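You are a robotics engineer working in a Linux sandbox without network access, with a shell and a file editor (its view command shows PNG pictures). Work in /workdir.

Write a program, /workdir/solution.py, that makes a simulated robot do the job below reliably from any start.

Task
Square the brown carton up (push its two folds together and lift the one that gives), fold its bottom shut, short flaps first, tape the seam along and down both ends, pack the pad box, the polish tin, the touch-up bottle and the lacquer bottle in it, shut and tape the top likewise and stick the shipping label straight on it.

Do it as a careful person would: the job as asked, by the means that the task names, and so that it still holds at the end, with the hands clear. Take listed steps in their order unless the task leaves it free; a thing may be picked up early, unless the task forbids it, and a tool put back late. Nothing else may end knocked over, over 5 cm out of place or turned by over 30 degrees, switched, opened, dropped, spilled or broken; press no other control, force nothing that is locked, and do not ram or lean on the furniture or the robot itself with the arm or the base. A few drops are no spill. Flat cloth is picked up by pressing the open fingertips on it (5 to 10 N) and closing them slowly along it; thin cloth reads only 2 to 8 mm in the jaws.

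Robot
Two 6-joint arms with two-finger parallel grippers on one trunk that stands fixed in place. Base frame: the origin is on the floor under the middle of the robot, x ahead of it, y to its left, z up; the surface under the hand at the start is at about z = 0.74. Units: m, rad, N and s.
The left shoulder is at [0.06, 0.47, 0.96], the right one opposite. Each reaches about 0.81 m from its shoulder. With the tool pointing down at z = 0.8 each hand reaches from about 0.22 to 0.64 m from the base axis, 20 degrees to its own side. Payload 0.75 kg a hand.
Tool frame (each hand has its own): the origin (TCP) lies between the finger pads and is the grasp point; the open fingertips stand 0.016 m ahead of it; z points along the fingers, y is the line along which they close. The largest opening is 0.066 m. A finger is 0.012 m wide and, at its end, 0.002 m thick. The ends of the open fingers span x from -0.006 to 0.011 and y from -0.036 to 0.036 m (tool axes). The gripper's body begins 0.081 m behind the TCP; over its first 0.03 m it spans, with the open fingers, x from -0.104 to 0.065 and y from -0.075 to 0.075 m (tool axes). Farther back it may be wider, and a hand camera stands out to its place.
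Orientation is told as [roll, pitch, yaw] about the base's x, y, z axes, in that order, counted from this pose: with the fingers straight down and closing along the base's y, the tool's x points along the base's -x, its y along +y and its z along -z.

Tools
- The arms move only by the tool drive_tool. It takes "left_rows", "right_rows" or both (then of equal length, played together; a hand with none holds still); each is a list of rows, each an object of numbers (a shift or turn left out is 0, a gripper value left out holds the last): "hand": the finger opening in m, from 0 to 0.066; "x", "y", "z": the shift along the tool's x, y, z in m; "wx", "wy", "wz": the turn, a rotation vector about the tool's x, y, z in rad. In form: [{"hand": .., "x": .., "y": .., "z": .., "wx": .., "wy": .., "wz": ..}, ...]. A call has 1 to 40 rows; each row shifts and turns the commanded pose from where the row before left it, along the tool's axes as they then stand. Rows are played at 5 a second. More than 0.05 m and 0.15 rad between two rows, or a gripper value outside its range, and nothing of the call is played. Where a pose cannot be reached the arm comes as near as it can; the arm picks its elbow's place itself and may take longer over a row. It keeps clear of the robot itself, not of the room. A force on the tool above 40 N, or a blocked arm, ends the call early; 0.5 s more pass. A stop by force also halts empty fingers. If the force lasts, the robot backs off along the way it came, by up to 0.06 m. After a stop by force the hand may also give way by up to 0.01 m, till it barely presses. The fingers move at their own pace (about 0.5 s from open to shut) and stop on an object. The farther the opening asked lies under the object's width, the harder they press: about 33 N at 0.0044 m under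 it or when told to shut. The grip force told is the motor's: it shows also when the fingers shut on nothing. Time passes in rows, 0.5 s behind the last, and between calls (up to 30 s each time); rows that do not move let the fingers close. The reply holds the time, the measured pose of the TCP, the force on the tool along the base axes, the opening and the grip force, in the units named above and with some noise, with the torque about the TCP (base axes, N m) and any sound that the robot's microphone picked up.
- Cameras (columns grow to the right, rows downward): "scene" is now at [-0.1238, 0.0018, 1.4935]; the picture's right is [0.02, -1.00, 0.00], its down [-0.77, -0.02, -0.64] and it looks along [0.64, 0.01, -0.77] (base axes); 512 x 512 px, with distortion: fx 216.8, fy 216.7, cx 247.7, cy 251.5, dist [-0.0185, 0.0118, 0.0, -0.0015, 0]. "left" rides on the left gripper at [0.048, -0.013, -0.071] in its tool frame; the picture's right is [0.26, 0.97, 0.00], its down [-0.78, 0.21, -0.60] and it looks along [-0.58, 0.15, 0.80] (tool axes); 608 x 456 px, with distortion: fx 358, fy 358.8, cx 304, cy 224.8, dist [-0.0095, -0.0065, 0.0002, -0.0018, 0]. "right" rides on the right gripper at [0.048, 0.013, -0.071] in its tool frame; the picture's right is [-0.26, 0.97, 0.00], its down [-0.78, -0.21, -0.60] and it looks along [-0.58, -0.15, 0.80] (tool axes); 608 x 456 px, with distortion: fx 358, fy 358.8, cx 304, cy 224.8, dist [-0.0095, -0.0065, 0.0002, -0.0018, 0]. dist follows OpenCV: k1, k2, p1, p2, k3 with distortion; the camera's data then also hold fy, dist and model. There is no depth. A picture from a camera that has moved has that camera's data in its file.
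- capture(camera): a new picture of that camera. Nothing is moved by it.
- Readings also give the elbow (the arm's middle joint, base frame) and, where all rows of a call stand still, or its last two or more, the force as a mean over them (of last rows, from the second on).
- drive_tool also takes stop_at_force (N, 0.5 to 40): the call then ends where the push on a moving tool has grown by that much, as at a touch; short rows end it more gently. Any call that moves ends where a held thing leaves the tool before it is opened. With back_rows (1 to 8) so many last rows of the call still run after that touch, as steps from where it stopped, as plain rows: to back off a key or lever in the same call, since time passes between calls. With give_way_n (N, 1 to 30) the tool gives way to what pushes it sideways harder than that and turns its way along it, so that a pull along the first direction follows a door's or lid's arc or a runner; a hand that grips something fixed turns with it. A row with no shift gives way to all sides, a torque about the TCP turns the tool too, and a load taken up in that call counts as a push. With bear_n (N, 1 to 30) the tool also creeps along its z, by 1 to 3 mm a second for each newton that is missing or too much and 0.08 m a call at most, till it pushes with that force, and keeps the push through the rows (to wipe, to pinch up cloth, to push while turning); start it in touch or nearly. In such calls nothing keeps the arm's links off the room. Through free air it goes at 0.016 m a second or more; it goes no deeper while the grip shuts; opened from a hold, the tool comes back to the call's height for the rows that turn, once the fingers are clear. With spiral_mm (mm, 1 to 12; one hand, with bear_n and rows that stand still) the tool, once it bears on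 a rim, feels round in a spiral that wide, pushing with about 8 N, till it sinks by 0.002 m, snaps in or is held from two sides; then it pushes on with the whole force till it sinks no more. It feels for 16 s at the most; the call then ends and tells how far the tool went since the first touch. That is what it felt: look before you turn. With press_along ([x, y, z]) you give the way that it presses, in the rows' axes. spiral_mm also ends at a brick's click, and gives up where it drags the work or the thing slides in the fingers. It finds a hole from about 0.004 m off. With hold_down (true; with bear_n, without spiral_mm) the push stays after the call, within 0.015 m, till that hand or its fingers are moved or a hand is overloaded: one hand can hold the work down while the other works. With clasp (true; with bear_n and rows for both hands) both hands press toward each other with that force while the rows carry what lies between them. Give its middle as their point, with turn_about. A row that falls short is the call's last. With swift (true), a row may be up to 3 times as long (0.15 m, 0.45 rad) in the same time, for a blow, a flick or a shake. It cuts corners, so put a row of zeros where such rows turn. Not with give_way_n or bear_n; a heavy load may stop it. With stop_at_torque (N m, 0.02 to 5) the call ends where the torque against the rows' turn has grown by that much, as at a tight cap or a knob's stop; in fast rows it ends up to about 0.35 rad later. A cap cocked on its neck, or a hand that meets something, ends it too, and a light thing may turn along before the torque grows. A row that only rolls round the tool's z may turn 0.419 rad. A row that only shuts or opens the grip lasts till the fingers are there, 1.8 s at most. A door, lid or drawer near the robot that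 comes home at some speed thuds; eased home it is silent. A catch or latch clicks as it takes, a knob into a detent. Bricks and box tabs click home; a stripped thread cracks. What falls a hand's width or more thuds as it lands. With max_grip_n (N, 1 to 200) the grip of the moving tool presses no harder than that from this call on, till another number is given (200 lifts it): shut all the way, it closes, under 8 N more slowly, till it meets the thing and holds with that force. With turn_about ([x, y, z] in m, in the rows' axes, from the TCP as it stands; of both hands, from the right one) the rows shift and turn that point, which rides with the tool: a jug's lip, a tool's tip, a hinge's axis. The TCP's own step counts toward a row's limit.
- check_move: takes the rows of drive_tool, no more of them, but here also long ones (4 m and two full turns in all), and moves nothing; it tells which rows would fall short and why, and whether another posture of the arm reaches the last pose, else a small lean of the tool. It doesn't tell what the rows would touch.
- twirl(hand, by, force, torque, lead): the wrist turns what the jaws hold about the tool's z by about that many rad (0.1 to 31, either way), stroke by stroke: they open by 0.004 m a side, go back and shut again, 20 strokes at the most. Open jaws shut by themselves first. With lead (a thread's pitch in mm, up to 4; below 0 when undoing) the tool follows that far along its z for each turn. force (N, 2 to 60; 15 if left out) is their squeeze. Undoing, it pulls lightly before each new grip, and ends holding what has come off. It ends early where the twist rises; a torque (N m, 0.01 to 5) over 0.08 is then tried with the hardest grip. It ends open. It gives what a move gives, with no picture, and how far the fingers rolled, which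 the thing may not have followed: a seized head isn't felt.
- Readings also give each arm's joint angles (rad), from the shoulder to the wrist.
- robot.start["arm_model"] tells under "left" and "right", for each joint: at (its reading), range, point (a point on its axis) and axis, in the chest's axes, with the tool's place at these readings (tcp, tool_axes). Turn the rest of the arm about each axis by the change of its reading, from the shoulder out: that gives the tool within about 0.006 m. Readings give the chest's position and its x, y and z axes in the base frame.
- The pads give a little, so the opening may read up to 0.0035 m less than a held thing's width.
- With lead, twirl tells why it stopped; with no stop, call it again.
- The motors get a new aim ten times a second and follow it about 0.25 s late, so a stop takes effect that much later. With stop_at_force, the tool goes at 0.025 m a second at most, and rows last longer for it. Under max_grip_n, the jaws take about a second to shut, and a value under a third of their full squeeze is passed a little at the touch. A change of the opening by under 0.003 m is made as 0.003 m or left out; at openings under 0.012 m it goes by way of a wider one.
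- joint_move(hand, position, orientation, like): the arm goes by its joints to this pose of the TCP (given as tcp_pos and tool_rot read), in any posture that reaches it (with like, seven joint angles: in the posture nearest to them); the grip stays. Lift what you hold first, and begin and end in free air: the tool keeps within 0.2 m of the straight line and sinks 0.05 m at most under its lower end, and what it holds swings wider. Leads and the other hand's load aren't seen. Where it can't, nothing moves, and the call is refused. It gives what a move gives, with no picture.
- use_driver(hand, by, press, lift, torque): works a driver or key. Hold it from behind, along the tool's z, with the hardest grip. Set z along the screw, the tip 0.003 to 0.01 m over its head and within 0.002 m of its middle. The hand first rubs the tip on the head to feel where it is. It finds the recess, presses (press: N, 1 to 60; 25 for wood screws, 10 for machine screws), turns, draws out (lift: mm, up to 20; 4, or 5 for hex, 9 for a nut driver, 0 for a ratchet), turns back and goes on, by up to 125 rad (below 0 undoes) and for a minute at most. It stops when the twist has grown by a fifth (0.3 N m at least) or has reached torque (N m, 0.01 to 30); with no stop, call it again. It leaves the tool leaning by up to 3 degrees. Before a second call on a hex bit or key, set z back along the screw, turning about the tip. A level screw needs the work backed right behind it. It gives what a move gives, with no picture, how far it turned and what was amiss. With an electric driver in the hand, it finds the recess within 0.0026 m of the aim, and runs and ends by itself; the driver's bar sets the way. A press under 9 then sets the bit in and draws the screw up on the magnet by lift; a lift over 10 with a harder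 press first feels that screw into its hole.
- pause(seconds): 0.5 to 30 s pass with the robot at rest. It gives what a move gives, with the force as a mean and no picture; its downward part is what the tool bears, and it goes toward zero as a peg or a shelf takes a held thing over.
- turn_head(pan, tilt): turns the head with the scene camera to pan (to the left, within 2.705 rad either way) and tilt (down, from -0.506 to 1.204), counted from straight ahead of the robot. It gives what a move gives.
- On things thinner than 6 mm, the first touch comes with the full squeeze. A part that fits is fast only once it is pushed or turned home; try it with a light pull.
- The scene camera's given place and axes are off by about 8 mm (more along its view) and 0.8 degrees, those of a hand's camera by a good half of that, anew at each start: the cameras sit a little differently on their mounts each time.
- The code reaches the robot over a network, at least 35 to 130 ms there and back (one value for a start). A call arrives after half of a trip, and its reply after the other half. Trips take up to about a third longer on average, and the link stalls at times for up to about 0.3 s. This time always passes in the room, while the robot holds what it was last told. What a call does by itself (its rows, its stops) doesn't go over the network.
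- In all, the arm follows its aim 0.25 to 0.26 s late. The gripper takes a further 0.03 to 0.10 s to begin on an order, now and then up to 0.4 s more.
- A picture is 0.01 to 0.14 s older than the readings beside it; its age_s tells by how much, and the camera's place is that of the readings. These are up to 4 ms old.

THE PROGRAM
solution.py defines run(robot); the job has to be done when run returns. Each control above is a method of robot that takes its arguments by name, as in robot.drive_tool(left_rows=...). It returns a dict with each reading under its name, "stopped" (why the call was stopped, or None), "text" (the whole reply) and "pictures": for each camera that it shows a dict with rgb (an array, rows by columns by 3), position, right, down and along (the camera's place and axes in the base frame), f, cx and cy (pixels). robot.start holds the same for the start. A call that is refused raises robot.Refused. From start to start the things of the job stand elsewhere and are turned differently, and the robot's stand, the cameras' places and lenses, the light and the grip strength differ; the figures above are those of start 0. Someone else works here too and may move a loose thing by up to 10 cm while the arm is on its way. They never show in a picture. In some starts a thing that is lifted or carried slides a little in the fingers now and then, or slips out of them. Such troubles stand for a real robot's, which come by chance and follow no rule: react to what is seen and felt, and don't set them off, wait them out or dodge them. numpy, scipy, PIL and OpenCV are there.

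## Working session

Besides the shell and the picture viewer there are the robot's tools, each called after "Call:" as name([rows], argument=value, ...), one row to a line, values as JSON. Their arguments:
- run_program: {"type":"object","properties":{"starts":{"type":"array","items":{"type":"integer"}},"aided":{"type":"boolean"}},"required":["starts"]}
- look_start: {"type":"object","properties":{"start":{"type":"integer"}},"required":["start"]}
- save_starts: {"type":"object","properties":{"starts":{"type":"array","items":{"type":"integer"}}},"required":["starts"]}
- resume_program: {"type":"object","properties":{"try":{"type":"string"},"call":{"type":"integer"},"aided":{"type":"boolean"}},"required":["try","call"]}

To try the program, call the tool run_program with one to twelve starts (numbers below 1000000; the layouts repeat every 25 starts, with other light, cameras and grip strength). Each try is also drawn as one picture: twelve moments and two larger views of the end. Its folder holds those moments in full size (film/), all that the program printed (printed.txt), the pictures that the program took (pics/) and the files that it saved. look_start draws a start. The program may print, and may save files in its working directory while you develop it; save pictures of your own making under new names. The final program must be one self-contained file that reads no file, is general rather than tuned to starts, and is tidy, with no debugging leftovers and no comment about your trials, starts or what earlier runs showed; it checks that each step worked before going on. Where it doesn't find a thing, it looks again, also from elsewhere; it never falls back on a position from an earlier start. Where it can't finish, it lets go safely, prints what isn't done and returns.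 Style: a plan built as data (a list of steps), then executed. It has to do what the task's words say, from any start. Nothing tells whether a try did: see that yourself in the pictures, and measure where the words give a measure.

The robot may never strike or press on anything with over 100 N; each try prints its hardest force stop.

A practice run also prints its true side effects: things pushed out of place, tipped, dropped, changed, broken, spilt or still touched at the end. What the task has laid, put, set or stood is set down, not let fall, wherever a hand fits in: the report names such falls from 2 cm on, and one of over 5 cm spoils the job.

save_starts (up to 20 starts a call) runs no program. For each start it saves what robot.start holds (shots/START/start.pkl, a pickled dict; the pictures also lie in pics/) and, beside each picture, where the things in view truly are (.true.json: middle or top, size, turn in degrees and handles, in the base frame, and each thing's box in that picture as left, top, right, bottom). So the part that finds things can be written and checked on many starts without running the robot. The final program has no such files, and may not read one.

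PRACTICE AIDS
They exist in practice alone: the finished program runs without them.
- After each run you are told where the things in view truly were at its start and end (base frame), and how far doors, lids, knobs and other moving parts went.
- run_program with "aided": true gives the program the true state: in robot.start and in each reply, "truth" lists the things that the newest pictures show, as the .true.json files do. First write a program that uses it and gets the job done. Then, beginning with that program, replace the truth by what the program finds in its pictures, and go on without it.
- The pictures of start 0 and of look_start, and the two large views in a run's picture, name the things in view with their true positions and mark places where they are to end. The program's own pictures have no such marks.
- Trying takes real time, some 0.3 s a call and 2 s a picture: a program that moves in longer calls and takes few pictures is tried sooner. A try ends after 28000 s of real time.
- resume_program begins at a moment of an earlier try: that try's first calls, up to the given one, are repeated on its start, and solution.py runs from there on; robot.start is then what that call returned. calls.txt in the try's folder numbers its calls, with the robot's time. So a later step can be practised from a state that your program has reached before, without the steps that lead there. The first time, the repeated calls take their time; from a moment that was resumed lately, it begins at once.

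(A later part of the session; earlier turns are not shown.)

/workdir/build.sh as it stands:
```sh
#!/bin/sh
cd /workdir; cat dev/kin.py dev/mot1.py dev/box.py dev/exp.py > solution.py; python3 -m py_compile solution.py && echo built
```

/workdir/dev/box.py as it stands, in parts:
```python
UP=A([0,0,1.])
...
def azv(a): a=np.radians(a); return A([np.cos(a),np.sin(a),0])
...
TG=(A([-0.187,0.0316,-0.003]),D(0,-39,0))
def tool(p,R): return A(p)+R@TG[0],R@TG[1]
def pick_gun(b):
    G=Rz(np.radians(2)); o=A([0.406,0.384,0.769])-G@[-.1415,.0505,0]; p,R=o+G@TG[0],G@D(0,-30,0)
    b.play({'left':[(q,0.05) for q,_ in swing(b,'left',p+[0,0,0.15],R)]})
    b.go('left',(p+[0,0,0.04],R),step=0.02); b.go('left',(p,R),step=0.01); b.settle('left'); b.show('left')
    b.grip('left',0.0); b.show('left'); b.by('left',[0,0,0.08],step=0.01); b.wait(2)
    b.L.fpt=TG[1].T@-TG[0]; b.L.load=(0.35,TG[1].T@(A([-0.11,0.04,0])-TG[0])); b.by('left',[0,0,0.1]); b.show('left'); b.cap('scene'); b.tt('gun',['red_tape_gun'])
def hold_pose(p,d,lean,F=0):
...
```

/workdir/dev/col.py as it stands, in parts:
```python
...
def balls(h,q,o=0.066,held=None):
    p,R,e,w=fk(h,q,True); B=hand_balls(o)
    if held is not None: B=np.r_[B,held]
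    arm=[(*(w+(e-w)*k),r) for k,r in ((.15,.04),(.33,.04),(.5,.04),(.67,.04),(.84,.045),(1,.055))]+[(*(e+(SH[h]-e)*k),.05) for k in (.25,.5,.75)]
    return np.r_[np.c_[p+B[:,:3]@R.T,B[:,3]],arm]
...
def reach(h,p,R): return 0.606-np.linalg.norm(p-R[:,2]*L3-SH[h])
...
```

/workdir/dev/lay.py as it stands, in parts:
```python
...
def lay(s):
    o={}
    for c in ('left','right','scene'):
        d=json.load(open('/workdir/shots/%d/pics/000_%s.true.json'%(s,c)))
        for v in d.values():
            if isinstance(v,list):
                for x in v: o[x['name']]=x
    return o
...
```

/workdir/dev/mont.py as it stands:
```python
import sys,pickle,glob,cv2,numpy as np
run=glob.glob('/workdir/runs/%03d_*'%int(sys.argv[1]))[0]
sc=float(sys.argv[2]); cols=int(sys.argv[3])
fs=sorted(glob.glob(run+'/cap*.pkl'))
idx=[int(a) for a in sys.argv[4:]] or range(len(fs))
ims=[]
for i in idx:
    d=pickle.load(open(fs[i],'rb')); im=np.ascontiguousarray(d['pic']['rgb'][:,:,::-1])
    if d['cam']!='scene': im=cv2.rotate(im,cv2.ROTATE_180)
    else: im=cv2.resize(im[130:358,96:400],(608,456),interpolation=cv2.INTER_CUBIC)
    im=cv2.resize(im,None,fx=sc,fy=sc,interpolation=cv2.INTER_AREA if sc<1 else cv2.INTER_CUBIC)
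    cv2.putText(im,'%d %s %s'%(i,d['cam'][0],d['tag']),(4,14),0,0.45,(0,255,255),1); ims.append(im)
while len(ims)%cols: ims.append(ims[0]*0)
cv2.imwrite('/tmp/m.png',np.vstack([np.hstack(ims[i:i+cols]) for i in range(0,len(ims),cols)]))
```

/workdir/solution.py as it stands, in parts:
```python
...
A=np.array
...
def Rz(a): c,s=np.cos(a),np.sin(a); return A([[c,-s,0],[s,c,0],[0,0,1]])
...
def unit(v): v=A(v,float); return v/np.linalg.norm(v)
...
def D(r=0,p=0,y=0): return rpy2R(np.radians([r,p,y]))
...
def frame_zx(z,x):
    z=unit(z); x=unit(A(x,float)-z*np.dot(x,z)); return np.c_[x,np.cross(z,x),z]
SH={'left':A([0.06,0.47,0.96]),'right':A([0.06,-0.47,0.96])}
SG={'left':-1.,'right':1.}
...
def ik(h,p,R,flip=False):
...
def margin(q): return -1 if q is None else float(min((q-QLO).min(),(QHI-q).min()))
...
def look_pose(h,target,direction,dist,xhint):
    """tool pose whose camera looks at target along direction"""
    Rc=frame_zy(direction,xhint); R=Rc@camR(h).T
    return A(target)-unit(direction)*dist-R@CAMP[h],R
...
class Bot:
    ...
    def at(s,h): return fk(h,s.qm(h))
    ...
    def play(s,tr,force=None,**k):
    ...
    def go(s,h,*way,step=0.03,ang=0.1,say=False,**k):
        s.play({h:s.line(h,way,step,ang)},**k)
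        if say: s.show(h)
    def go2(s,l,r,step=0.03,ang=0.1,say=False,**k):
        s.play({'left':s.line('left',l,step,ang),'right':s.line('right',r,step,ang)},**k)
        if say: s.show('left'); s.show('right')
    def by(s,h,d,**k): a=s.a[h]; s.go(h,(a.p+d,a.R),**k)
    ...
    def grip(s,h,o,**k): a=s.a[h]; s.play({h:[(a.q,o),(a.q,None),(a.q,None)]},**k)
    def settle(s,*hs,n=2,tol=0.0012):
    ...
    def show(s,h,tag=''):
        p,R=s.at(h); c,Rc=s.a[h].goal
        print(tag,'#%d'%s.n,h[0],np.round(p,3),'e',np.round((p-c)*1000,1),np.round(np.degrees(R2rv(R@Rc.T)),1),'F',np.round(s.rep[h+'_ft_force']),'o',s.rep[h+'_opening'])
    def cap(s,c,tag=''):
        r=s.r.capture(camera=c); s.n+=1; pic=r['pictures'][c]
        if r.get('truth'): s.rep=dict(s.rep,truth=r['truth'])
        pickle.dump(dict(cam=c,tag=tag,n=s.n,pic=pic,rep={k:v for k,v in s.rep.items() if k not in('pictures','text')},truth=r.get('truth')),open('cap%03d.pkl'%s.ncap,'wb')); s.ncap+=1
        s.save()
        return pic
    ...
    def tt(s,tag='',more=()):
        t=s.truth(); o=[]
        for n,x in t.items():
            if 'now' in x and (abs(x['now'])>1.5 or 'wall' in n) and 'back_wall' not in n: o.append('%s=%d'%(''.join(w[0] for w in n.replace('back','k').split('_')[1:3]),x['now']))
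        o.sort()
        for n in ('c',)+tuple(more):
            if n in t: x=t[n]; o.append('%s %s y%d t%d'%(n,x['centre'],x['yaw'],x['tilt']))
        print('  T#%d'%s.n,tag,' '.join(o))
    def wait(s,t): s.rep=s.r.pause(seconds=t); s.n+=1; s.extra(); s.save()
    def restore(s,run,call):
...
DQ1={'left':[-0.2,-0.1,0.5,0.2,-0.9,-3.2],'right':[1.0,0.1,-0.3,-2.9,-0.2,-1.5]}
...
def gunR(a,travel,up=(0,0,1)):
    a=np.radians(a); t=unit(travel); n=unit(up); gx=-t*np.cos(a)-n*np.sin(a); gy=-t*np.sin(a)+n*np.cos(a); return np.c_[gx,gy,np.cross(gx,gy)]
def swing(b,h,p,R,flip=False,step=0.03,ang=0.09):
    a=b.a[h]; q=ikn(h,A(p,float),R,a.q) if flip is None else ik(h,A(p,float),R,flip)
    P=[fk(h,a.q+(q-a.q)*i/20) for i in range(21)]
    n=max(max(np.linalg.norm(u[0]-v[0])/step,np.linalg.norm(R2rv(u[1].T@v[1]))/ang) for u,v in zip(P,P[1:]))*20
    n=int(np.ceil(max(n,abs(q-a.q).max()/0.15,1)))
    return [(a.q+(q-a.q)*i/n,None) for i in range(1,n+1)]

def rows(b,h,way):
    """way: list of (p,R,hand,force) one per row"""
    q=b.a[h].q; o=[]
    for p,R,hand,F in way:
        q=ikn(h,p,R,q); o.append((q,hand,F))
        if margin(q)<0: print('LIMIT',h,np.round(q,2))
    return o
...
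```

```bash
cd /workdir
cat >> dev/box.py <<'E'
def lean_R(d,lean):
    l=np.radians(lean); return frame_zx(d*np.sin(l)-UP*np.cos(l),-d*np.cos(l)-UP*np.sin(l))
def cage_pose(h,c,az,gap=0,lean=35):
    t=azv(az); n=azv(az+90); d=SG[h]*unit(t+n); R=lean_R(d,lean)
    return c-SG[h]*(t*0.103+n*0.073)+d*(0.033-gap)-R@[-0.005,0,0.016],R,0.066,np.zeros(3)
def cage(b,c0,az0,c1,az1):
    def both(way): b.play({h:rows(b,h,[cage_pose(h,*w) for w in way]) for h in SH})
    b.play({h:[(q,0.066) for q,_ in swing(b,h,*cage_pose(h,c0+0.1*UP,az0,0.06)[:2])] for h in SH})
    both([(c0+UP*z,az0,g) for z,g in ((0.075,0.055),(0.05,0.05),(0.025,0.04),(0.01,0.03),(0,0.02),(0,0.012),(0,0.006),(0,0.002))]); b.cap('scene'); b.tt('caged')
    n=int(max(abs(az1-az0)/4,np.linalg.norm(c1-c0)/0.008,2))
    both([(c0+(c1-c0)*k,az0+(az1-az0)*k,0.002) for k in np.linspace(0,1,n+1)[1:]]+[(c1,az1,0),(c1,az1,-0.001)]); b.settle('left','right'); b.show('left'); b.show('right'); b.cap('scene'); b.tt('yawed')
    for h in SH: b.a[h].trim[:]=0
    both([(c1+UP*z,az1,g) for z,g in ((0,0.006),(0,0.015),(0.01,0.03),(0.025,0.04),(0.05,0.05),(0.075,0.055),(0.1,0.06))]); b.cap('scene'); b.tt('free')
def side_pose(h,c,az,al,r,gap=0,F=0,lean=45):
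    e=SG[h]*azv(az+90); a=np.radians(al); w=e*np.sin(a)+UP*np.cos(a); n=-e*np.cos(a)+UP*np.sin(a); R=lean_R(e,lean)
    t=c-e*0.07+w*r+n*(0.003+gap+0.006*abs(n@R[:,0]))
    return t-R@[0.001,0,0.016],R,0.066,-n*F
def press_pose(c,az,s,psi,lean,dz=0,F=0):
    R=lean_R(azv(az+psi),lean); return c+azv(az)*s+UP*dz-R@[0.008,0,0.016],R,0.066,-UP*F
def put_gun(b):
    G=Rz(np.radians(2)); o=A([0.406,0.384,0.769])-G@[-.1415,.0505,0]; p,R=tool(o,G)
    b.play({'left':swing(b,'left',p+[0,0,0.25],R)}); b.go('left',(p+[0,0,0.03],R),step=0.02)
    p1,R1=o+G@TG[0],G@D(0,-30,0)
    b.go('left',(p+[0,0,0.003],R),step=0.005); b.L.load=None; b.go('left',(p1,R1),step=0.005,ang=0.04); b.grip('left',0.05); b.by('left',[0,0,0.12],step=0.015); b.cap('scene'); b.tt('put',['red_tape_gun']); b.L.fpt=np.zeros(3)
E
cat > dev/exp.py <<'E'
def run(robot):
    b=Bot(robot,DQ1); b.restore('046',98)
    for h in SH: b.show(h)
    b.cap('scene'); b.tt('start')
    c=A([.345,.02,.9115]); az=30
    cage(b,A([.3215,.08,.893]),90,c-0.0185*UP,az)
    def both(way): b.play({h:rows(b,h,[side_pose(h,c,az,*w) for w in way]) for h in SH})
    b.play({h:swing(b,h,*side_pose(h,c,az,0,0.07,0.05)[:2]) for h in SH})
    both([(0,0.055,0.03),(0,0.045,0.015),(0,0.045,0.006),(0,0.045,0.002)]); b.settle('left','right'); b.cap('scene'); b.tt('touch')
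    for a0 in range(0,90,15):
        both([(a,0.045,0,min(7,a*0.4)) for a in np.linspace(a0,a0+15,5)[1:]]); b.show('left'); b.show('right'); b.cap('scene'); b.tt('a%d'%(a0+15))
    b.wait(8)
    both([(a,0.045,0,np.interp(a,[45,90],[0,7])) for a in np.linspace(90,30,13)[1:]]+[(30,0.055,0.02),(30,0.07,0.05)]); b.cap('scene'); b.tt('rest')
E
sed -i 's#dev/box.py#dev/box.py dev/col.py#' build.sh; cat build.sh; ./build.sh; cat > /tmp/t5.py <<'E'
exec(open('solution.py').read())
for h in SH:
    for k in np.linspace(0,1,5):
        c=A([.3215,.08,.893])*(1-k)+k*A([.345,.02,.893]); p,R=cage_pose(h,c,90-60*k)[:2]; q=ik(h,p,R); p2,R=cage_pose(h,c+0.1*UP,90-60*k,0.06)[:2]; print(h,k,np.round(q,2),round(reach(h,p,R),3),round(reach(h,p2,R),3))
    for al in (0,45,90):
        p,R=side_pose(h,A([.345,.02,.9115]),30,al,0.045)[:2]; print(h,al,np.round(ik(h,p,R),2),round(reach(h,p,R),3))
E
python3 /tmp/t5.py; grep -n "T#9\|#9" runs/046_start1/printed.txt | head
```

```text
#!/bin/sh
cd /workdir; cat dev/kin.py dev/mot1.py dev/box.py dev/col.py dev/exp.py > solution.py; python3 -m py_compile solution.py && echo built
built
left 0.0 [ 1.07 -0.11  2.4  -0.56  0.3   0.77] 0.333 0.322
left 0.25 [ 0.86 -0.06  2.34  0.4   0.28 -0.54] 0.316 0.31
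left 0.5 [ 0.71  0.06  2.19  0.76  0.49 -1.21] 0.276 0.27
left 0.75 [ 0.62  0.22  1.96  0.77  0.73 -1.48] 0.221 0.209
left 1.0 [ 0.59  0.41  1.67  0.71  0.98 -1.62] 0.157 0.137
left 0 [ 0.98 -0.05  2.15  0.2   0.26 -0.25] 0.267
left 45 [ 0.98  0.08  2.03  0.19  0.25 -0.23] 0.238
left 90 [ 0.99  0.17  2.01  0.25  0.18 -0.29] 0.233
right 0.0 [ 0.76  0.81  0.95  0.62  1.43 -1.7 ] 0.043 0.011
right 0.25 [ 0.75  0.57  1.39  0.67  1.13 -1.62] 0.104 0.083
right 0.5 [ 0.77  0.4   1.69  0.71  0.87 -1.48] 0.16 0.15
right 0.75 [ 0.84  0.26  1.9   0.72  0.63 -1.25] 0.207 0.206
right 1.0 [ 0.94  0.17  2.04  0.55  0.41 -0.82] 0.238 0.244
right 0 [ 0.63  0.54  1.3   0.81  1.31 -1.68] 0.089
right 45 [ 0.7   0.57  1.28  0.82  1.25 -1.65] 0.087
right 90 [ 0.73  0.61  1.31  0.84  1.19 -1.68] 0.091
3:  T#90 clasped lb=85 lw=89 rb=84 rw=89 c [0.29, 0.053, 0.861] y-91 t90
4:  T#92 lifted lb=85 lw=89 rb=84 rw=89 c [0.288, 0.053, 0.871] y-91 t90
5: #93 l [0.321 0.2   0.877] e [-0.1  0.1 -0.6] [ 0.3 -0.1 -0.4] F [  6.   3. -10.] o 0.0658
6: #93 r [ 0.324 -0.042  0.875] e [ 3.3 -2.2 -2.3] [-0.1 -0.2 -0.7] F [  7.  -2. -11.] o 0.0658
7:  T#94 turned lb=85 lw=87 rb=84 rw=87 c [0.25, 0.08, 0.871] y-88 t90
8:  T#96 down lb=85 lw=88 rb=84 rw=88 c [0.249, 0.081, 0.862] y-89 t90
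9:  T#98 free lb=85 lw=89 rb=84 rw=89 c [0.25, 0.08, 0.861] y-90 t90
```

Call:
resume_program(try="046_start1", call=98, aided=true)

```text
start 1: the program ran to its end; ended at 395 s after 30 calls; force stops 0; side effects: none; picture: runs/051_start1/film.png
truly, at the start (base frame, m): brown carton middle [0.363, 0.145, 0.742], turned -90.0 degrees; pad box middle [0.604, 0.056, 0.754], turned 46.0 degrees; brown carton inside top [0.318, 0.145, 0.813], turned -90.0 degrees; polish tin middle [0.437, -0.235, 0.753], turned 12.0 degrees; touch-up bottle middle [0.598, -0.302, 0.777], turned -30.0 degrees; lacquer bottle middle [0.612, -0.198, 0.777], turned -174.0 degrees; shipping label middle [0.576, 0.24, 0.815], turned -90.0 degrees; brown carton back wall middle [0.363, 0.005, 0.751], turned to 178.0 degrees (shut 90.0, open 0.0); brown carton back bottom flap middle [0.277, 0.005, 0.751], turned to 0.0 degrees (shut 90.0, open 0.0); brown carton left bottom flap middle [0.28, 0.175, 0.748], turned to 0.0 degrees (shut 90.0, open 0.0); brown carton back top flap middle [0.449, 0.005, 0.751], turned to 0.0 degrees (shut 90.0, open 0.0); brown carton left wall middle [0.363, 0.175, 0.748], turned to 2.0 degrees (shut 90.0, open 0.0); brown carton front bottom flap middle [0.277, 0.145, 0.742], turned to 0.0 degrees (shut 90.0, open 0.0); brown carton left top flap middle [0.445, 0.175, 0.748], turned to 0.0 degrees (shut 90.0, open 0.0); brown carton front top flap middle [0.449, 0.145, 0.742], turned to 0.0 degrees (shut 90.0, open 0.0); red tape gun middle [0.406, 0.384, 0.769], turned 2.0 degrees
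truly, at the end (base frame, m): brown carton middle [0.306, 0.084, 0.861], turned -150.0 degrees; pad box middle [0.604, 0.056, 0.754], turned 46.0 degrees; brown carton inside top [0.342, 0.021, 0.906], turned -150.0 degrees; polish tin middle [0.437, -0.235, 0.753], turned 12.0 degrees; touch-up bottle middle [0.598, -0.302, 0.777], turned -30.0 degrees; lacquer bottle middle [0.612, -0.198, 0.777], turned -174.0 degrees; shipping label middle [0.576, 0.24, 0.815], turned -90.0 degrees; brown carton front bottom flap middle [0.32, 0.059, 0.934], turned to 52.7 degrees (shut 90.0, open 0.0); brown carton back bottom flap middle [0.363, -0.017, 0.934], turned to 52.7 degrees (shut 90.0, open 0.0); brown carton right bottom flap middle [0.284, -0.012, 0.91], turned to 87.3 degrees (shut 90.0, open 0.0); brown carton left bottom flap middle [0.399, 0.054, 0.91], turned to 87.3 degrees (shut 90.0, open 0.0); brown carton back wall middle [0.377, -0.041, 0.861], turned to 90.6 degrees (shut 90.0, open 0.0); brown carton right wall middle [0.253, -0.03, 0.861], turned to 89.4 degrees (shut 90.0, open 0.0); brown carton left wall middle [0.43, 0.072, 0.861], turned to 89.4 degrees (shut 90.0, open 0.0); brown carton front top flap middle [0.306, 0.083, 0.775], turned to 1.6 degrees (shut 90.0, open 0.0); brown carton back top flap middle [0.377, -0.041, 0.775], turned to 0.4 degrees (shut 90.0, open 0.0)
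truly, parts that move: brown carton back wall turns from 90 (shut) to 0 (open) degrees: 178 at the start, 87.4 to 178 on the way, 90.6 at the end; brown carton back bottom flap turns from 90 (shut) to 0 (open) degrees: 0 at the start, 0 to 90.3 on the way, 52.7 at the end; brown carton left bottom flap turns from 90 (shut) to 0 (open) degrees: 0 at the start, 0 to 90 on the way, 87.3 at the end; brown carton back top flap turns from 90 (shut) to 0 (open) degrees: 0 at the start, 0 to 1.7 on the way, 0.4 at the end; brown carton left wall turns from 90 (shut) to 0 (open) degrees: 2 at the start, 2 to 92.6 on the way, 89.4 at the end; brown carton front bottom flap turns from 90 (shut) to 0 (open) degrees: 0 at the start, -0.6 to 90.3 on the way, 52.7 at the end; brown carton left top flap turns from 90 (shut) to 0 (open) degrees: 0 at the start, 0 to 0 on the way, 0 at the end; brown carton front top flap turns from 90 (shut) to 0 (open) degrees: 0 at the start, 0 to 1.6 on the way, 1.6 at the end
 #98 l [0.321 0.248 0.939] e [ 0.1 -1.6  1. ] [ 0.3 -0.3  0.2] F [ 8. -2. -9.] o 0.0658
 #98 r [ 0.323 -0.089  0.935] e [ 1.8  0.7 -2.7] [-0.1 -0.3  0. ] F [ 8.  5. -9.] o 0.066
  T#99 start lb=85 lw=89 rb=84 rw=89 c [0.25, 0.08, 0.861] y-90 t90
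  T#102 caged lb=85 lw=92 rb=83 rw=92 c [0.259, 0.082, 0.861] y-95 t90
 #105 l [0.393 0.114 0.903] e [ 0.7 -0.2 -0. ] [-0.5  0.2  0.2] F [2. 2. 4.] o 0.066
 #105 r [ 0.298 -0.075  0.903] e [ 0.4  0.  -0.3] [-0.1 -0.  -0.4] F [-1. -3. -0.] o 0.066
  T#106 yawed lb=85 lw=92 rb=83 rw=92 c [0.307, 0.081, 0.861] y-151 t90
  T#108 free lb=85 lw=92 rb=83 rw=92 c [0.306, 0.081, 0.861] y-151 t90
  T#113 touch lb=85 lw=92 rb=83 rw=92 c [0.306, 0.081, 0.861] y-151 t90
 #114 l [0.307 0.087 0.966] e [-0.4  2.6 -2.5] [0.2 0.2 0. ] F [-7. 13.  4.] o 0.0658
 #114 r [ 0.385 -0.048  0.968] e [ 2.3 -2.8 -0.9] [ 0.1 -0.4 -0.3] F [ -6. -12.   0.] o 0.066
  T#115 a15 fb=13 kb=11 lb=85 lw=91 rb=83 rw=91 c [0.306, 0.082, 0.861] y-150 t90
 #116 l [0.314 0.077 0.962] e [ 0.2  2.9 -3.1] [ 0.2  0.  -0. ] F [-9. 13.  3.] o 0.0658
 #116 r [ 0.381 -0.039  0.965] e [ 4.7 -5.2 -0. ] [ 0.1 -0.6 -0.3] F [ -4. -14.   3.] o 0.066
  T#117 a30 fb=30 kb=23 lb=85 lw=90 rb=84 rw=90 c [0.306, 0.082, 0.861] y-150 t90
 #118 l [0.32  0.067 0.955] e [ 0.4  3.2 -2.9] [ 0.3  0.1 -0.2] F [-8. 13.  6.] o 0.0658
 #118 r [ 0.375 -0.03   0.958] e [ 5.  -5.4  0.4] [ 0.  -0.5 -0.2] F [ 1. -9.  6.] o 0.0658
  T#119 a45 fb=45 kb=41 lb=86 lw=90 rb=86 rw=90 c [0.307, 0.082, 0.861] y-150 t90
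 #120 l [0.323 0.062 0.948] e [-0.1  4.2 -2.2] [ 0.4 -0.1  0.3] F [-5. 13.  6.] o 0.0655
 #120 r [ 0.372 -0.024  0.95 ] e [ 5.3 -5.7  0.4] [ 0.  -0.3 -0.4] F [ 4. -6. 10.] o 0.066
  T#121 a60 fb=59 kb=58 lb=87 lw=90 rb=87 rw=90 c [0.307, 0.082, 0.861] y-150 t90
 #122 l [0.325 0.058 0.937] e [-0.3  4.1 -3.9] [0.7 0.2 0.1] F [-6. 12.  8.] o 0.0655
 #122 r [ 0.37  -0.019  0.94 ] e [ 5.8 -5.9 -0.6] [-0.3 -0.1 -0.5] F [ 4. -4. 11.] o 0.066
  T#123 a75 fb=79 kb=77 lb=88 lw=90 rb=89 rw=90 c [0.307, 0.082, 0.861] y-150 t90
 #124 l [0.327 0.053 0.93 ] e [-0.4  2.4 -0.7] [ 0.1  0.2 -0. ] F [-4.  6. 10.] o 0.0655
 #124 r [ 0.37  -0.018  0.933] e [ 7. -7.  2.] [ 0.1 -0.  -0.8] F [ 8.  0. 15.] o 0.066
  T#125 a90 fb=90 kb=90 lb=90 lw=90 rb=90 rw=90 c [0.307, 0.082, 0.861] y-150 t90
  T#128 rest fb=52 ft=1 kb=52 lb=87 lw=89 rb=87 rw=89 c [0.306, 0.084, 0.861] y-150 t90
```

```bash
cd /workdir; head -12 runs/051_start1/printed.txt | cut -c1-200; python3 dev/mont.py 51 0.6 4
```

```text
 #98 l [0.321 0.248 0.939] e [ 0.1 -1.6  1. ] [ 0.3 -0.3  0.2] F [ 8. -2. -9.] o 0.0658
 #98 r [ 0.323 -0.089  0.935] e [ 1.8  0.7 -2.7] [-0.1 -0.3  0. ] F [ 8.  5. -9.] o 0.066
  T#99 start lb=85 lw=89 rb=84 rw=89 c [0.25, 0.08, 0.861] y-90 t90
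  T#102 caged lb=85 lw=92 rb=83 rw=92 c [0.259, 0.082, 0.861] y-95 t90
 #105 l [0.393 0.114 0.903] e [ 0.7 -0.2 -0. ] [-0.5  0.2  0.2] F [2. 2. 4.] o 0.066
 #105 r [ 0.298 -0.075  0.903] e [ 0.4  0.  -0.3] [-0.1 -0.  -0.4] F [-1. -3. -0.] o 0.066
  T#106 yawed lb=85 lw=92 rb=83 rw=92 c [0.307, 0.081, 0.861] y-151 t90
  T#108 free lb=85 lw=92 rb=83 rw=92 c [0.306, 0.081, 0.861] y-151 t90
  T#113 touch lb=85 lw=92 rb=83 rw=92 c [0.306, 0.081, 0.861] y-151 t90
 #114 l [0.307 0.087 0.966] e [-0.4  2.6 -2.5] [0.2 0.2 0. ] F [-7. 13.  4.] o 0.0658
 #114 r [ 0.385 -0.048  0.968] e [ 2.3 -2.8 -0.9] [ 0.1 -0.4 -0.3] F [ -6. -12.   0.] o 0.066
  T#115 a15 fb=13 kb=11 lb=85 lw=91 rb=83 rw=91 c [0.306, 0.082, 0.861] y-150 t90
```

View /tmp/m.png

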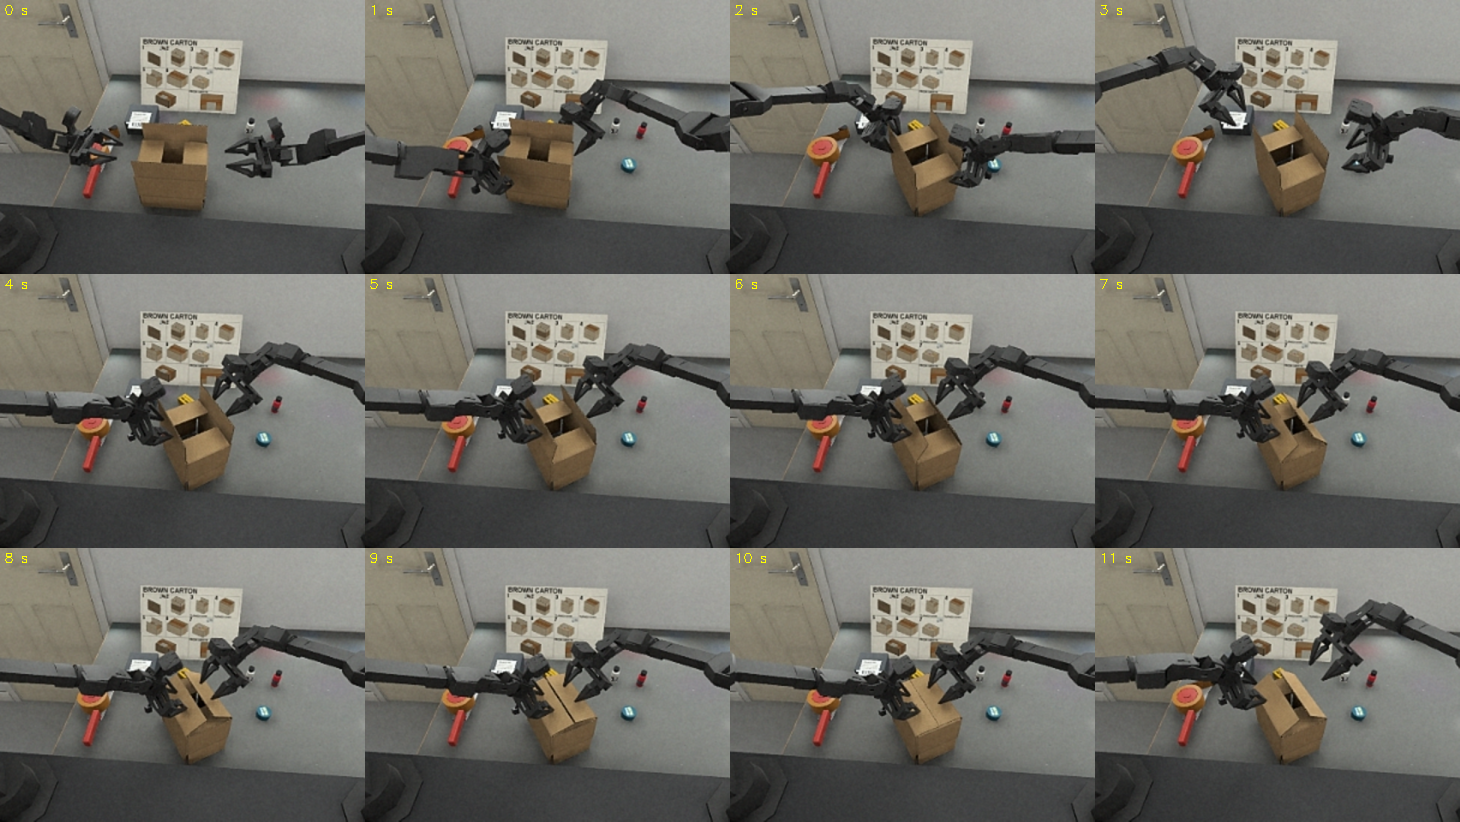

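```bash
cd /workdir
cat >> dev/box.py <<'E'
def gun_path(c,az,way):
    t=azv(az); return [(*tool(c+t*s+UP*dz,gunR(a,t)),None,t*ft+UP*fz) for s,dz,a,ft,fz in way]
def dense(way,step=0.005,ang=3):
    o=[]
    for u,v in zip(way,way[1:]):
        u,v=A(u,float),A(v,float); n=int(np.ceil(max(np.hypot(*(v-u)[:2])/step,abs(v-u)[2]/ang,abs(v-u)[3:].max()/1.5,1)))
        o+=[u+(v-u)*k/n for k in range(1,n+1)]
    return o
def tape(b,c,az):
    t=azv(az)
    def st(tag,cam='scene'):
        p,R=b.at('left'); r=p+R@b.L.fpt-c; print(tag,'roller s,n,z',np.round([r@t,r@azv(az+90),r[2]],4),end=' '); b.show('left'); b.cap(cam,tag); b.tt(tag,['red_tape_gun'])
    cur=[(-0.15,0.05,88,0,0)]
    def gun(*way):
        b.play({'left':rows(b,'left',gun_path(c,az,dense(cur+list(way))))}); cur[0]=way[-1]
    b.play({'left':swing(b,'left',*tool(c-t*0.1+azv(az+90)*0.17+UP*0.07,gunR(80,t)))}); b.go('left',tool(c-t*0.15+azv(az+90)*0.08+UP*0.06,gunR(88,t)),gun_path(c,az,cur)[0][:2])
    gun((-0.135,-0.045,88,0,0)); b.settle('left'); st('near')
    b.play({'right':[(q,0.066) for q,_ in swing(b,'right',*press_pose(c,az,0.06,30,20,0.06)[:2])]})
    b.play({'right':rows(b,'right',[press_pose(c,az,0.06,30,20,z,np.interp(z,[0,0.04],[20,0])) for z in np.linspace(0.055,0,12)])}); b.show('right'); st('held')
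    gun((-0.115,-0.045,88,0,0),(-0.115,-0.045,88,4,0)); st('pressed')
    gun((-0.115,-0.012,88,4,1),(-0.115,-0.004,88,0,1),(-0.117,0.017,88,0,1),(-0.095,0.017,88,1,0),(-0.092,0.012,88,0,-7),(-0.08,0.012,88,1,-8)); st('on top')
    b.play({'right':rows(b,'right',[press_pose(c,az,0.06,30,20,z,f) for z,f in ((0,14),(0,7),(0,0),(0.01,0),(0.03,0))])})
    away=press_pose(c-azv(az+90)*0.16,az,-0.03,30,30,0.05)[:2]; b.go('right',away); st('left alone')
    gun((0.0,0.012,65,1,-8),(0.088,0.012,42,1,-8)); st('far')
    b.go('right',press_pose(c,az,-0.05,30,30,0.04)[:2]); b.play({'right':rows(b,'right',[press_pose(c,az,-0.05,30,30,z,f) for z,f in ((0.025,0),(0.012,0),(0.005,0),(0,0),(0,5),(0,10),(0,15))])}); st('held')
    gun((0.1,0.012,42,1,-5),(0.112,0.010,42,2,0),(0.123,0.006,42,2,0),(0.123,-0.02,42,0,-1),(0.115,-0.02,42,-4,-1),(0.115,-0.045,42,-4,-1)); st('down')
    gun((0.115,-0.045,58,-4,0)); st('cut')
    gun((0.115,-0.045,58,0,0),(0.135,-0.04,58,0,0),(0.135,0.06,58,0,0))
    b.play({'right':rows(b,'right',[press_pose(c,az,-0.05,30,30,z,f) for z,f in ((0,7),(0,0),(0.01,0),(0.03,0))])}); b.go('right',away); st('done')
E
cat > dev/exp.py <<'E'
def run(robot):
    b=Bot(robot,DQ1); b.restore('051',128)
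    c=A([.342,.021,.9145]); az=30
    b.go2([(b.L.p+[0,0.06,0.05],b.L.R)],[(b.Rt.p+[0,-0.05,0.03],b.Rt.R)])
    pick_gun(b); b.grip('left',0.0,max_grip_n=12); b.wait(2); b.grip('left',0.0,max_grip_n=200); b.cap('scene'); b.tt('seated',['red_tape_gun'])
    tape(b,c,az)
    b.play({'right':swing(b,'right',*look_pose('right',c-azv(az)*0.1-0.02*UP,[1,1.2,-1.2],0.2,[1,1,1]))}); b.cap('right')
E
./build.sh; cat > /tmp/t5.py <<'E'
exec(open('solution.py').read())
c=A([.342,.021,.9145]); az=30; t=azv(az)
for p,R in [tool(c-t*0.1+azv(az+90)*0.17+UP*0.07,gunR(80,t))]+[w[:2] for w in gun_path(c,az,[(-0.15,0.05,88,0,0),(-0.135,-0.045,88,0,0),(-.08,.012,88,0,0),(0,.012,65,0,0),(0.088,0.012,42,1,-8),(0.123,-0.02,42,0,-1),(0.135,0.06,58,0,0)])]:
    print(np.round(p,3),np.round(ik('left',p,R),2),round(reach('left',p,R),3))
G=balls('left',ik('left',*gun_path(c,az,[(0.088,0.012,42,1,-8)])[0][:2]),0.022,GUNH)
for p,R in [press_pose(c,az,0.06,30,20,0.06)[:2],press_pose(c,az,-0.05,30,30,0.04)[:2],press_pose(c-azv(az+90)*0.16,az,-0.03,30,30,0.05)[:2],look_pose('right',c-azv(az)*0.1-0.02*UP,[1,1.2,-1.2],0.2,[1,1,1])]:
    print(np.round(p,3),np.round(ik('right',p,R),2),round(reach('right',p,R),3),gap(G,balls('right',ik('right',p,R))))
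E
python3 /tmp/t5.py
```

```text
built
[0.173 0.116 1.174] [ 1.32 -0.47  1.89 -0.14  0.82 -2.74] 0.205
[ 0.192 -0.069  1.152] [ 1.43  0.16  1.3  -0.36  0.85 -2.62] 0.09
[ 0.205 -0.062  1.057] [ 1.39  0.16  1.62 -0.49  0.55 -2.47] 0.147
[ 0.253 -0.034  1.114] [ 1.26  0.09  1.53 -0.23  0.66 -2.79] 0.129
[0.387 0.044 1.109] [0.73 0.13 1.53 0.77 0.79 2.68] 0.129
[0.522 0.121 1.075] [0.35 0.5  1.19 1.15 1.22 2.56] 0.073
[0.552 0.139 1.043] [0.29 0.61 1.11 1.16 1.26 2.51] 0.062
[0.523 0.122 1.15 ] [0.39 0.44 0.96 0.89 1.25 2.68] 0.043
[0.395 0.053 0.992] [ 1.    0.8   0.58  0.02  1.41 -0.05] 0.011 -0.00921645101998722
[ 0.298 -0.005  0.972] [ 1.11  0.26  1.61 -0.05  0.75  0.09] 0.144 0.07721755500094779
[ 0.395 -0.133  0.982] [ 0.72  0.12  1.78  0.24  0.76 -0.46] 0.179 0.13222936087488127
[ 0.197 -0.1    0.961] [ 1.25  0.    1.93 -0.07  0.94  0.2 ] 0.214 0.17749229239887168
```

```bash
cd /workdir; cat > /tmp/t4.py <<'E'
exec(open('solution.py').read())
def scan(top,az,cx,cy,a0):
    c=A([cx,cy,top]); Q=[]; rl=1
    for p,R,_,_ in gun_path(c,az,dense([(-.135,-.045,a0,0,0),(-.115,-.045,a0,0,0),(-.117,0.017,a0,0,0),(-.08,.012,a0,0,0),(0,.012,65,0,0),(.09,.012,43,0,0),(.123,.006,43,0,0),(.123,-.02,43,0,0),(.115,-.045,43,0,0),(.115,-.045,56,0,0)],0.02,8)):
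        q=ik('left',p,R); rl=min(rl,reach('left',p,R))
        if q is None: return 'reach %.3f'%rl
        Q.append(q)
    Q=np.unwrap(A(Q),axis=0); return 'r%.3f q4 %.2f..%.2f q5>%.2f q6 %.2f..%.2f'%(rl,Q[:,3].min(),Q[:,3].max(),Q[:,4].min(),Q[:,5].min(),Q[:,5].max())
for az in (20,30,40,45,50,55,60):
  for cx,cy in ((0.33,0.02),(0.33,0.07),(0.33,0.12),(0.37,0.07)):
    print(az,cx,cy,scan(0.9145,az,cx,cy,85),'|',scan(0.847,az,cx,cy,85))
E
python3 /tmp/t4.py
```

```text
20 0.33 0.02 r0.010 q4 -0.02..1.13 q5>0.43 q6 -3.90..-3.01 | r0.029 q4 -0.04..1.17 q5>0.21 q6 -4.08..-2.99
20 0.33 0.07 r0.024 q4 0.06..1.14 q5>0.41 q6 -3.99..-3.11 | r0.043 q4 0.12..1.17 q5>0.18 q6 2.11..3.11
20 0.33 0.12 r0.035 q4 0.16..1.13 q5>0.41 q6 2.21..3.05 | r0.054 q4 0.24..1.15 q5>0.17 q6 2.03..2.96
20 0.37 0.07 reach -0.000 | r0.006 q4 0.33..1.14 q5>0.22 q6 2.20..2.84
30 0.33 0.02 r0.065 q4 -0.40..1.19 q5>0.49 q6 -3.93..-2.52 | r0.086 q4 -0.64..1.26 q5>0.30 q6 -4.14..-2.26
30 0.33 0.07 r0.077 q4 -0.38..1.19 q5>0.44 q6 -4.02..-2.55 | r0.098 q4 -0.69..1.25 q5>0.24 q6 -4.22..-2.23
30 0.33 0.12 r0.085 q4 -0.33..1.17 q5>0.42 q6 -4.10..-2.62 | r0.106 q4 -0.67..1.22 q5>0.20 q6 -4.29..-2.26
30 0.37 0.07 r0.041 q4 -0.19..1.16 q5>0.43 q6 -3.96..-2.79 | r0.061 q4 -0.37..1.21 q5>0.21 q6 -4.15..-2.60
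40 0.33 0.02 r0.099 q4 -0.61..1.28 q5>0.57 q6 -3.97..-2.22 | r0.134 q4 -0.82..1.40 q5>0.37 q6 -4.20..-1.97
40 0.33 0.07 r0.132 q4 -0.63..1.26 q5>0.56 q6 -4.03..-2.20 | r0.156 q4 -0.91..1.36 q5>0.35 q6 -4.27..-1.89
40 0.33 0.12 r0.137 q4 -0.63..1.23 q5>0.52 q6 -4.10..-2.21 | r0.161 q4 -0.97..1.31 q5>0.35 q6 -4.33..-1.83
40 0.37 0.07 r0.096 q4 -0.52..1.23 q5>0.52 q6 -3.98..-2.37 | r0.118 q4 -0.79..1.31 q5>0.34 q6 -4.20..-2.07
45 0.33 0.02 r0.086 q4 -0.67..1.33 q5>0.54 q6 -4.01..-2.12 | r0.119 q4 -0.86..1.48 q5>0.33 q6 -4.25..-1.89
45 0.33 0.07 r0.126 q4 -0.71..1.31 q5>0.54 q6 -4.06..-2.08 | r0.163 q4 -0.94..1.43 q5>0.33 q6 -4.30..-1.80
45 0.33 0.12 r0.164 q4 -0.72..1.27 q5>0.56 q6 -4.10..-2.07 | r0.189 q4 -1.01..1.37 q5>0.33 q6 -4.35..-1.73
45 0.37 0.07 r0.118 q4 -0.61..1.27 q5>0.57 q6 -3.99..-2.22 | r0.148 q4 -0.86..1.38 q5>0.35 q6 -4.23..-1.94
50 0.33 0.02 r0.072 q4 -0.71..1.39 q5>0.50 q6 -4.04..-2.05 | r0.105 q4 -0.88..1.58 q5>0.28 q6 -4.32..-1.83
50 0.33 0.07 r0.113 q4 -0.75..1.36 q5>0.51 q6 -4.08..-1.99 | r0.148 q4 -0.96..1.51 q5>0.29 q6 -4.34..-1.74
50 0.33 0.12 r0.152 q4 -0.78..1.31 q5>0.53 q6 -4.12..-1.97 | r0.191 q4 -1.03..1.43 q5>0.31 q6 -4.37..-1.67
50 0.37 0.07 r0.105 q4 -0.68..1.32 q5>0.54 q6 -4.03..-2.11 | r0.140 q4 -0.89..1.45 q5>0.33 q6 -4.27..-1.85
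55 0.33 0.02 r0.058 q4 -0.74..1.45 q5>0.44 q6 -4.07..-1.99 | r0.089 q4 -0.89..1.69 q5>0.24 q6 -4.39..-1.78
55 0.33 0.07 r0.099 q4 -0.79..1.41 q5>0.47 q6 -4.10..-1.92 | r0.134 q4 -0.96..1.60 q5>0.25 q6 -4.40..-1.69
55 0.33 0.12 r0.139 q4 -0.82..1.35 q5>0.51 q6 -4.14..-1.88 | r0.177 q4 -1.03..1.50 q5>0.28 q6 -4.41..-1.62
55 0.37 0.07 r0.091 q4 -0.73..1.37 q5>0.50 q6 -4.06..-2.03 | r0.126 q4 -0.91..1.54 q5>0.30 q6 -4.32..-1.79
60 0.33 0.02 r0.043 q4 -0.77..1.53 q5>0.39 q6 -4.09..-1.94 | r0.074 q4 -0.89..1.82 q5>0.19 q6 -4.47..-1.75
60 0.33 0.07 r0.085 q4 -0.81..1.46 q5>0.43 q6 -4.12..-1.87 | r0.119 q4 -0.96..1.70 q5>0.21 q6 -4.46..-1.65
60 0.33 0.12 r0.125 q4 -0.84..1.40 q5>0.48 q6 -4.15..-1.82 | r0.162 q4 -1.03..1.58 q5>0.24 q6 -4.45..-1.58
60 0.37 0.07 r0.077 q4 -0.76..1.43 q5>0.46 q6 -4.08..-1.96 | r0.111 q4 -0.92..1.64 q5>0.25 q6 -4.39..-1.74
```

```bash
cd /workdir; cat > /tmp/t4.py <<'E'
exec(open('solution.py').read())
import sys; sys.path.insert(0,'dev')
from lay import lay
for s in range(25):
    t=lay(s)
    if 'red tape gun' not in t: continue
    g=t['red tape gun']; G=Rz(np.radians(g['yaw'])); o=A(g['centre'])-G@[-.1415,.0505,0]; p=o+G@TG[0]; out=[]
    for be in (15,30):
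        R=G@D(0,-be,0)@Rz(np.pi); q=ik('left',p,R); q2=ik('left',p,R,True); out.append('%s m%.2f/%.2f'%(np.round(q,2),margin(q),margin(q2)))
    print(s,np.round(p,3),g['yaw'],*out)
E
python3 /tmp/t4.py; python3 - <<'E'
import json,glob
d=json.load(open('/workdir/shots/0/pics/000_scene.true.json')); print({k:(v if not isinstance(v,list) else len(v)) for k,v in d.items()})
E
```

```text
1 [0.361 0.364 0.766] 2.0 [ 0.41  0.29  2.41 -0.5   0.23 -2.22] m0.70/0.42 [ 0.5   0.31  2.56 -2.18  0.32 -0.46] m0.55/0.37
2 [0.368 0.403 0.766] -5.0 [ 0.24  0.28  2.44 -0.23  0.17 -2.77] m0.29/0.14 [ 0.27  0.29  2.6  -2.81  0.29 -0.16] m0.24/0.07
3 [0.386 0.512 0.766] -3.0 [-0.16  0.3   2.39  0.27  0.2   2.67] m0.39/0.19 [-0.2   0.31  2.55  2.63  0.26  0.27] m0.42/0.18
5 [0.362 0.364 0.766] 2.0 [ 0.41  0.29  2.4  -0.5   0.23 -2.22] m0.70/0.41 [ 0.5   0.31  2.56 -2.18  0.32 -0.46] m0.55/0.38
7 [0.365 0.408 0.766] 6.0 [ 0.26  0.27  2.44 -0.48  0.2  -2.32] m0.66/0.40 [ 0.34  0.29  2.6  -2.38  0.32 -0.34] m0.51/0.26
8 [0.362 0.364 0.766] 2.0 [ 0.41  0.29  2.4  -0.5   0.23 -2.22] m0.70/0.41 [ 0.5   0.31  2.56 -2.18  0.32 -0.46] m0.55/0.38
9 [0.362 0.264 0.766] 2.0 [ 0.69  0.39  2.2  -0.47  0.39 -1.99] m0.83/0.38 [ 0.8   0.4   2.33 -1.46  0.38 -0.93] m0.77/0.77
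11 [0.362 0.264 0.766] 2.0 [ 0.69  0.39  2.2  -0.47  0.39 -1.99] m0.83/0.38 [ 0.8   0.4   2.33 -1.46  0.38 -0.93] m0.77/0.77
12 [0.38  0.282 0.766] 4.0 [ 0.62  0.4   2.19 -0.45  0.39 -2.05] m0.83/0.36 [ 0.72  0.4   2.32 -1.48  0.37 -0.95] m0.78/0.78
14 [0.361 0.314 0.766] 2.0 [ 0.57  0.33  2.32 -0.51  0.31 -2.07] m0.79/0.42 [ 0.67  0.34  2.46 -1.79  0.34 -0.7 ] m0.65/0.61
15 [0.412 0.364 0.766] 2.0 [ 0.35  0.38  2.23 -0.32  0.31 -2.46] m0.59/0.24 [ 0.41  0.37  2.39 -2.01  0.24 -0.73] m0.71/0.64
16 [0.361 0.414 0.766] 2.0 [ 0.23  0.26  2.47 -0.41  0.17 -2.48] m0.57/0.32 [ 0.29  0.28  2.63 -2.6   0.31 -0.24] m0.45/0.15
17 [0.361 0.364 0.766] 2.0 [ 0.41  0.29  2.41 -0.5   0.23 -2.22] m0.70/0.42 [ 0.5   0.31  2.56 -2.18  0.32 -0.46] m0.55/0.37
18 [0.413 0.306 0.766] 7.0 [ 0.51  0.43  2.12 -0.4   0.41 -2.15] m0.79/0.31 [ 0.61  0.42  2.26 -1.44  0.34 -1.05] m0.80/0.80
19 [0.398 0.389 0.766] 6.0 [ 0.29  0.34  2.31 -0.38  0.27 -2.39] m0.67/0.29 [ 0.36  0.34  2.47 -2.12  0.27 -0.59] m0.64/0.50
20 [0.385 0.363 0.766] -1.0 [ 0.37  0.33  2.33 -0.36  0.25 -2.45] m0.61/0.28 [ 0.44  0.33  2.49 -2.24  0.26 -0.51] m0.62/0.42
22 [0.362 0.264 0.766] 2.0 [ 0.69  0.39  2.2  -0.47  0.39 -1.99] m0.83/0.38 [ 0.8   0.4   2.33 -1.46  0.38 -0.93] m0.77/0.77
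23 [0.361 0.364 0.766] 2.0 [ 0.41  0.29  2.41 -0.5   0.23 -2.22] m0.70/0.42 [ 0.5   0.31  2.56 -2.18  0.32 -0.46] m0.55/0.37
24 [0.392 0.365 0.766] -3.0 [ 0.35  0.34  2.31 -0.31  0.25 -2.55] m0.50/0.22 [ 0.41  0.34  2.48 -2.33  0.24 -0.48] m0.63/0.40
{'time_s': 0.0, 'things': 15}
```

```bash
cd /workdir
cat > dev/exp.py <<'E'
def run(robot):
    b=Bot(robot,DQ1); b.restore('051',128)
    b.go2([(b.L.p+[0,0.06,0.05],b.L.R)],[(b.Rt.p+[0,-0.05,0.03],b.Rt.R)])
    G=Rz(np.radians(2)); o=A([0.406,0.384,0.769])-G@[-.1415,.0505,0]; p,R=o+G@TG[0],G@D(0,-10,0)@Rz(np.pi)
    b.play({'left':[(q,0.05) for q,_ in swing(b,'left',p+[0,0,0.22],R)]})
    b.go('left',(p+[0,0,0.04],R),step=0.02); b.go('left',(p,R),step=0.01); b.settle('left'); b.show('left'); b.cap('left')
    b.grip('left',0.0,max_grip_n=12); b.wait(1); b.show('left'); b.L.trim[:]=0
    def st(tag):
        b.show('left'); b.cap('scene'); b.tt(tag,['red_tape_gun'])
    for dz in (0.04,0.04,0.04,0.04):
        b.by('left',[0,0,dz],step=0.008); st('lift')
    b.wait(2); st('wait'); b.grip('left',0.0,max_grip_n=200); st('firm'); b.cap('left')
    b.play({'right':swing(b,'right',*look_pose('right',b.L.p+[0.05,0,0],[0,1,-0.3],0.4,[0,0,1]))}); b.cap('right')
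E
./build.sh; cat > /tmp/t5.py <<'E'
exec(open('solution.py').read())
p,R=look_pose('right',A([.41,.364,.926]),[0,1,-0.3],0.4,[0,0,1]); print(p,R.round(2),ik('right',p,R))
p,R=look_pose('right',A([.41,.364,.926]),[0,1,-0.5],0.4,[0,0,1]); print(p,R.round(2),ik('right',p,R))
E
python3 /tmp/t5.py
```

```text
built
[0.41058695 0.06306268 1.01340856] [[ 0.26 -0.97  0.  ]
 [-0.78 -0.2   0.59]
 [-0.57 -0.16 -0.8 ]] [ 0.86975344  0.72376662  0.75044727  0.42304844  1.18390456 -1.02233012]
[0.41058695 0.0824897  1.06367889] [[ 0.26 -0.97  0.  ]
 [-0.86 -0.23  0.45]
 [-0.43 -0.12 -0.89]] None
```

```bash
cd /workdir; sed -i '$d' dev/exp.py; ./build.sh
```

```text
built
```

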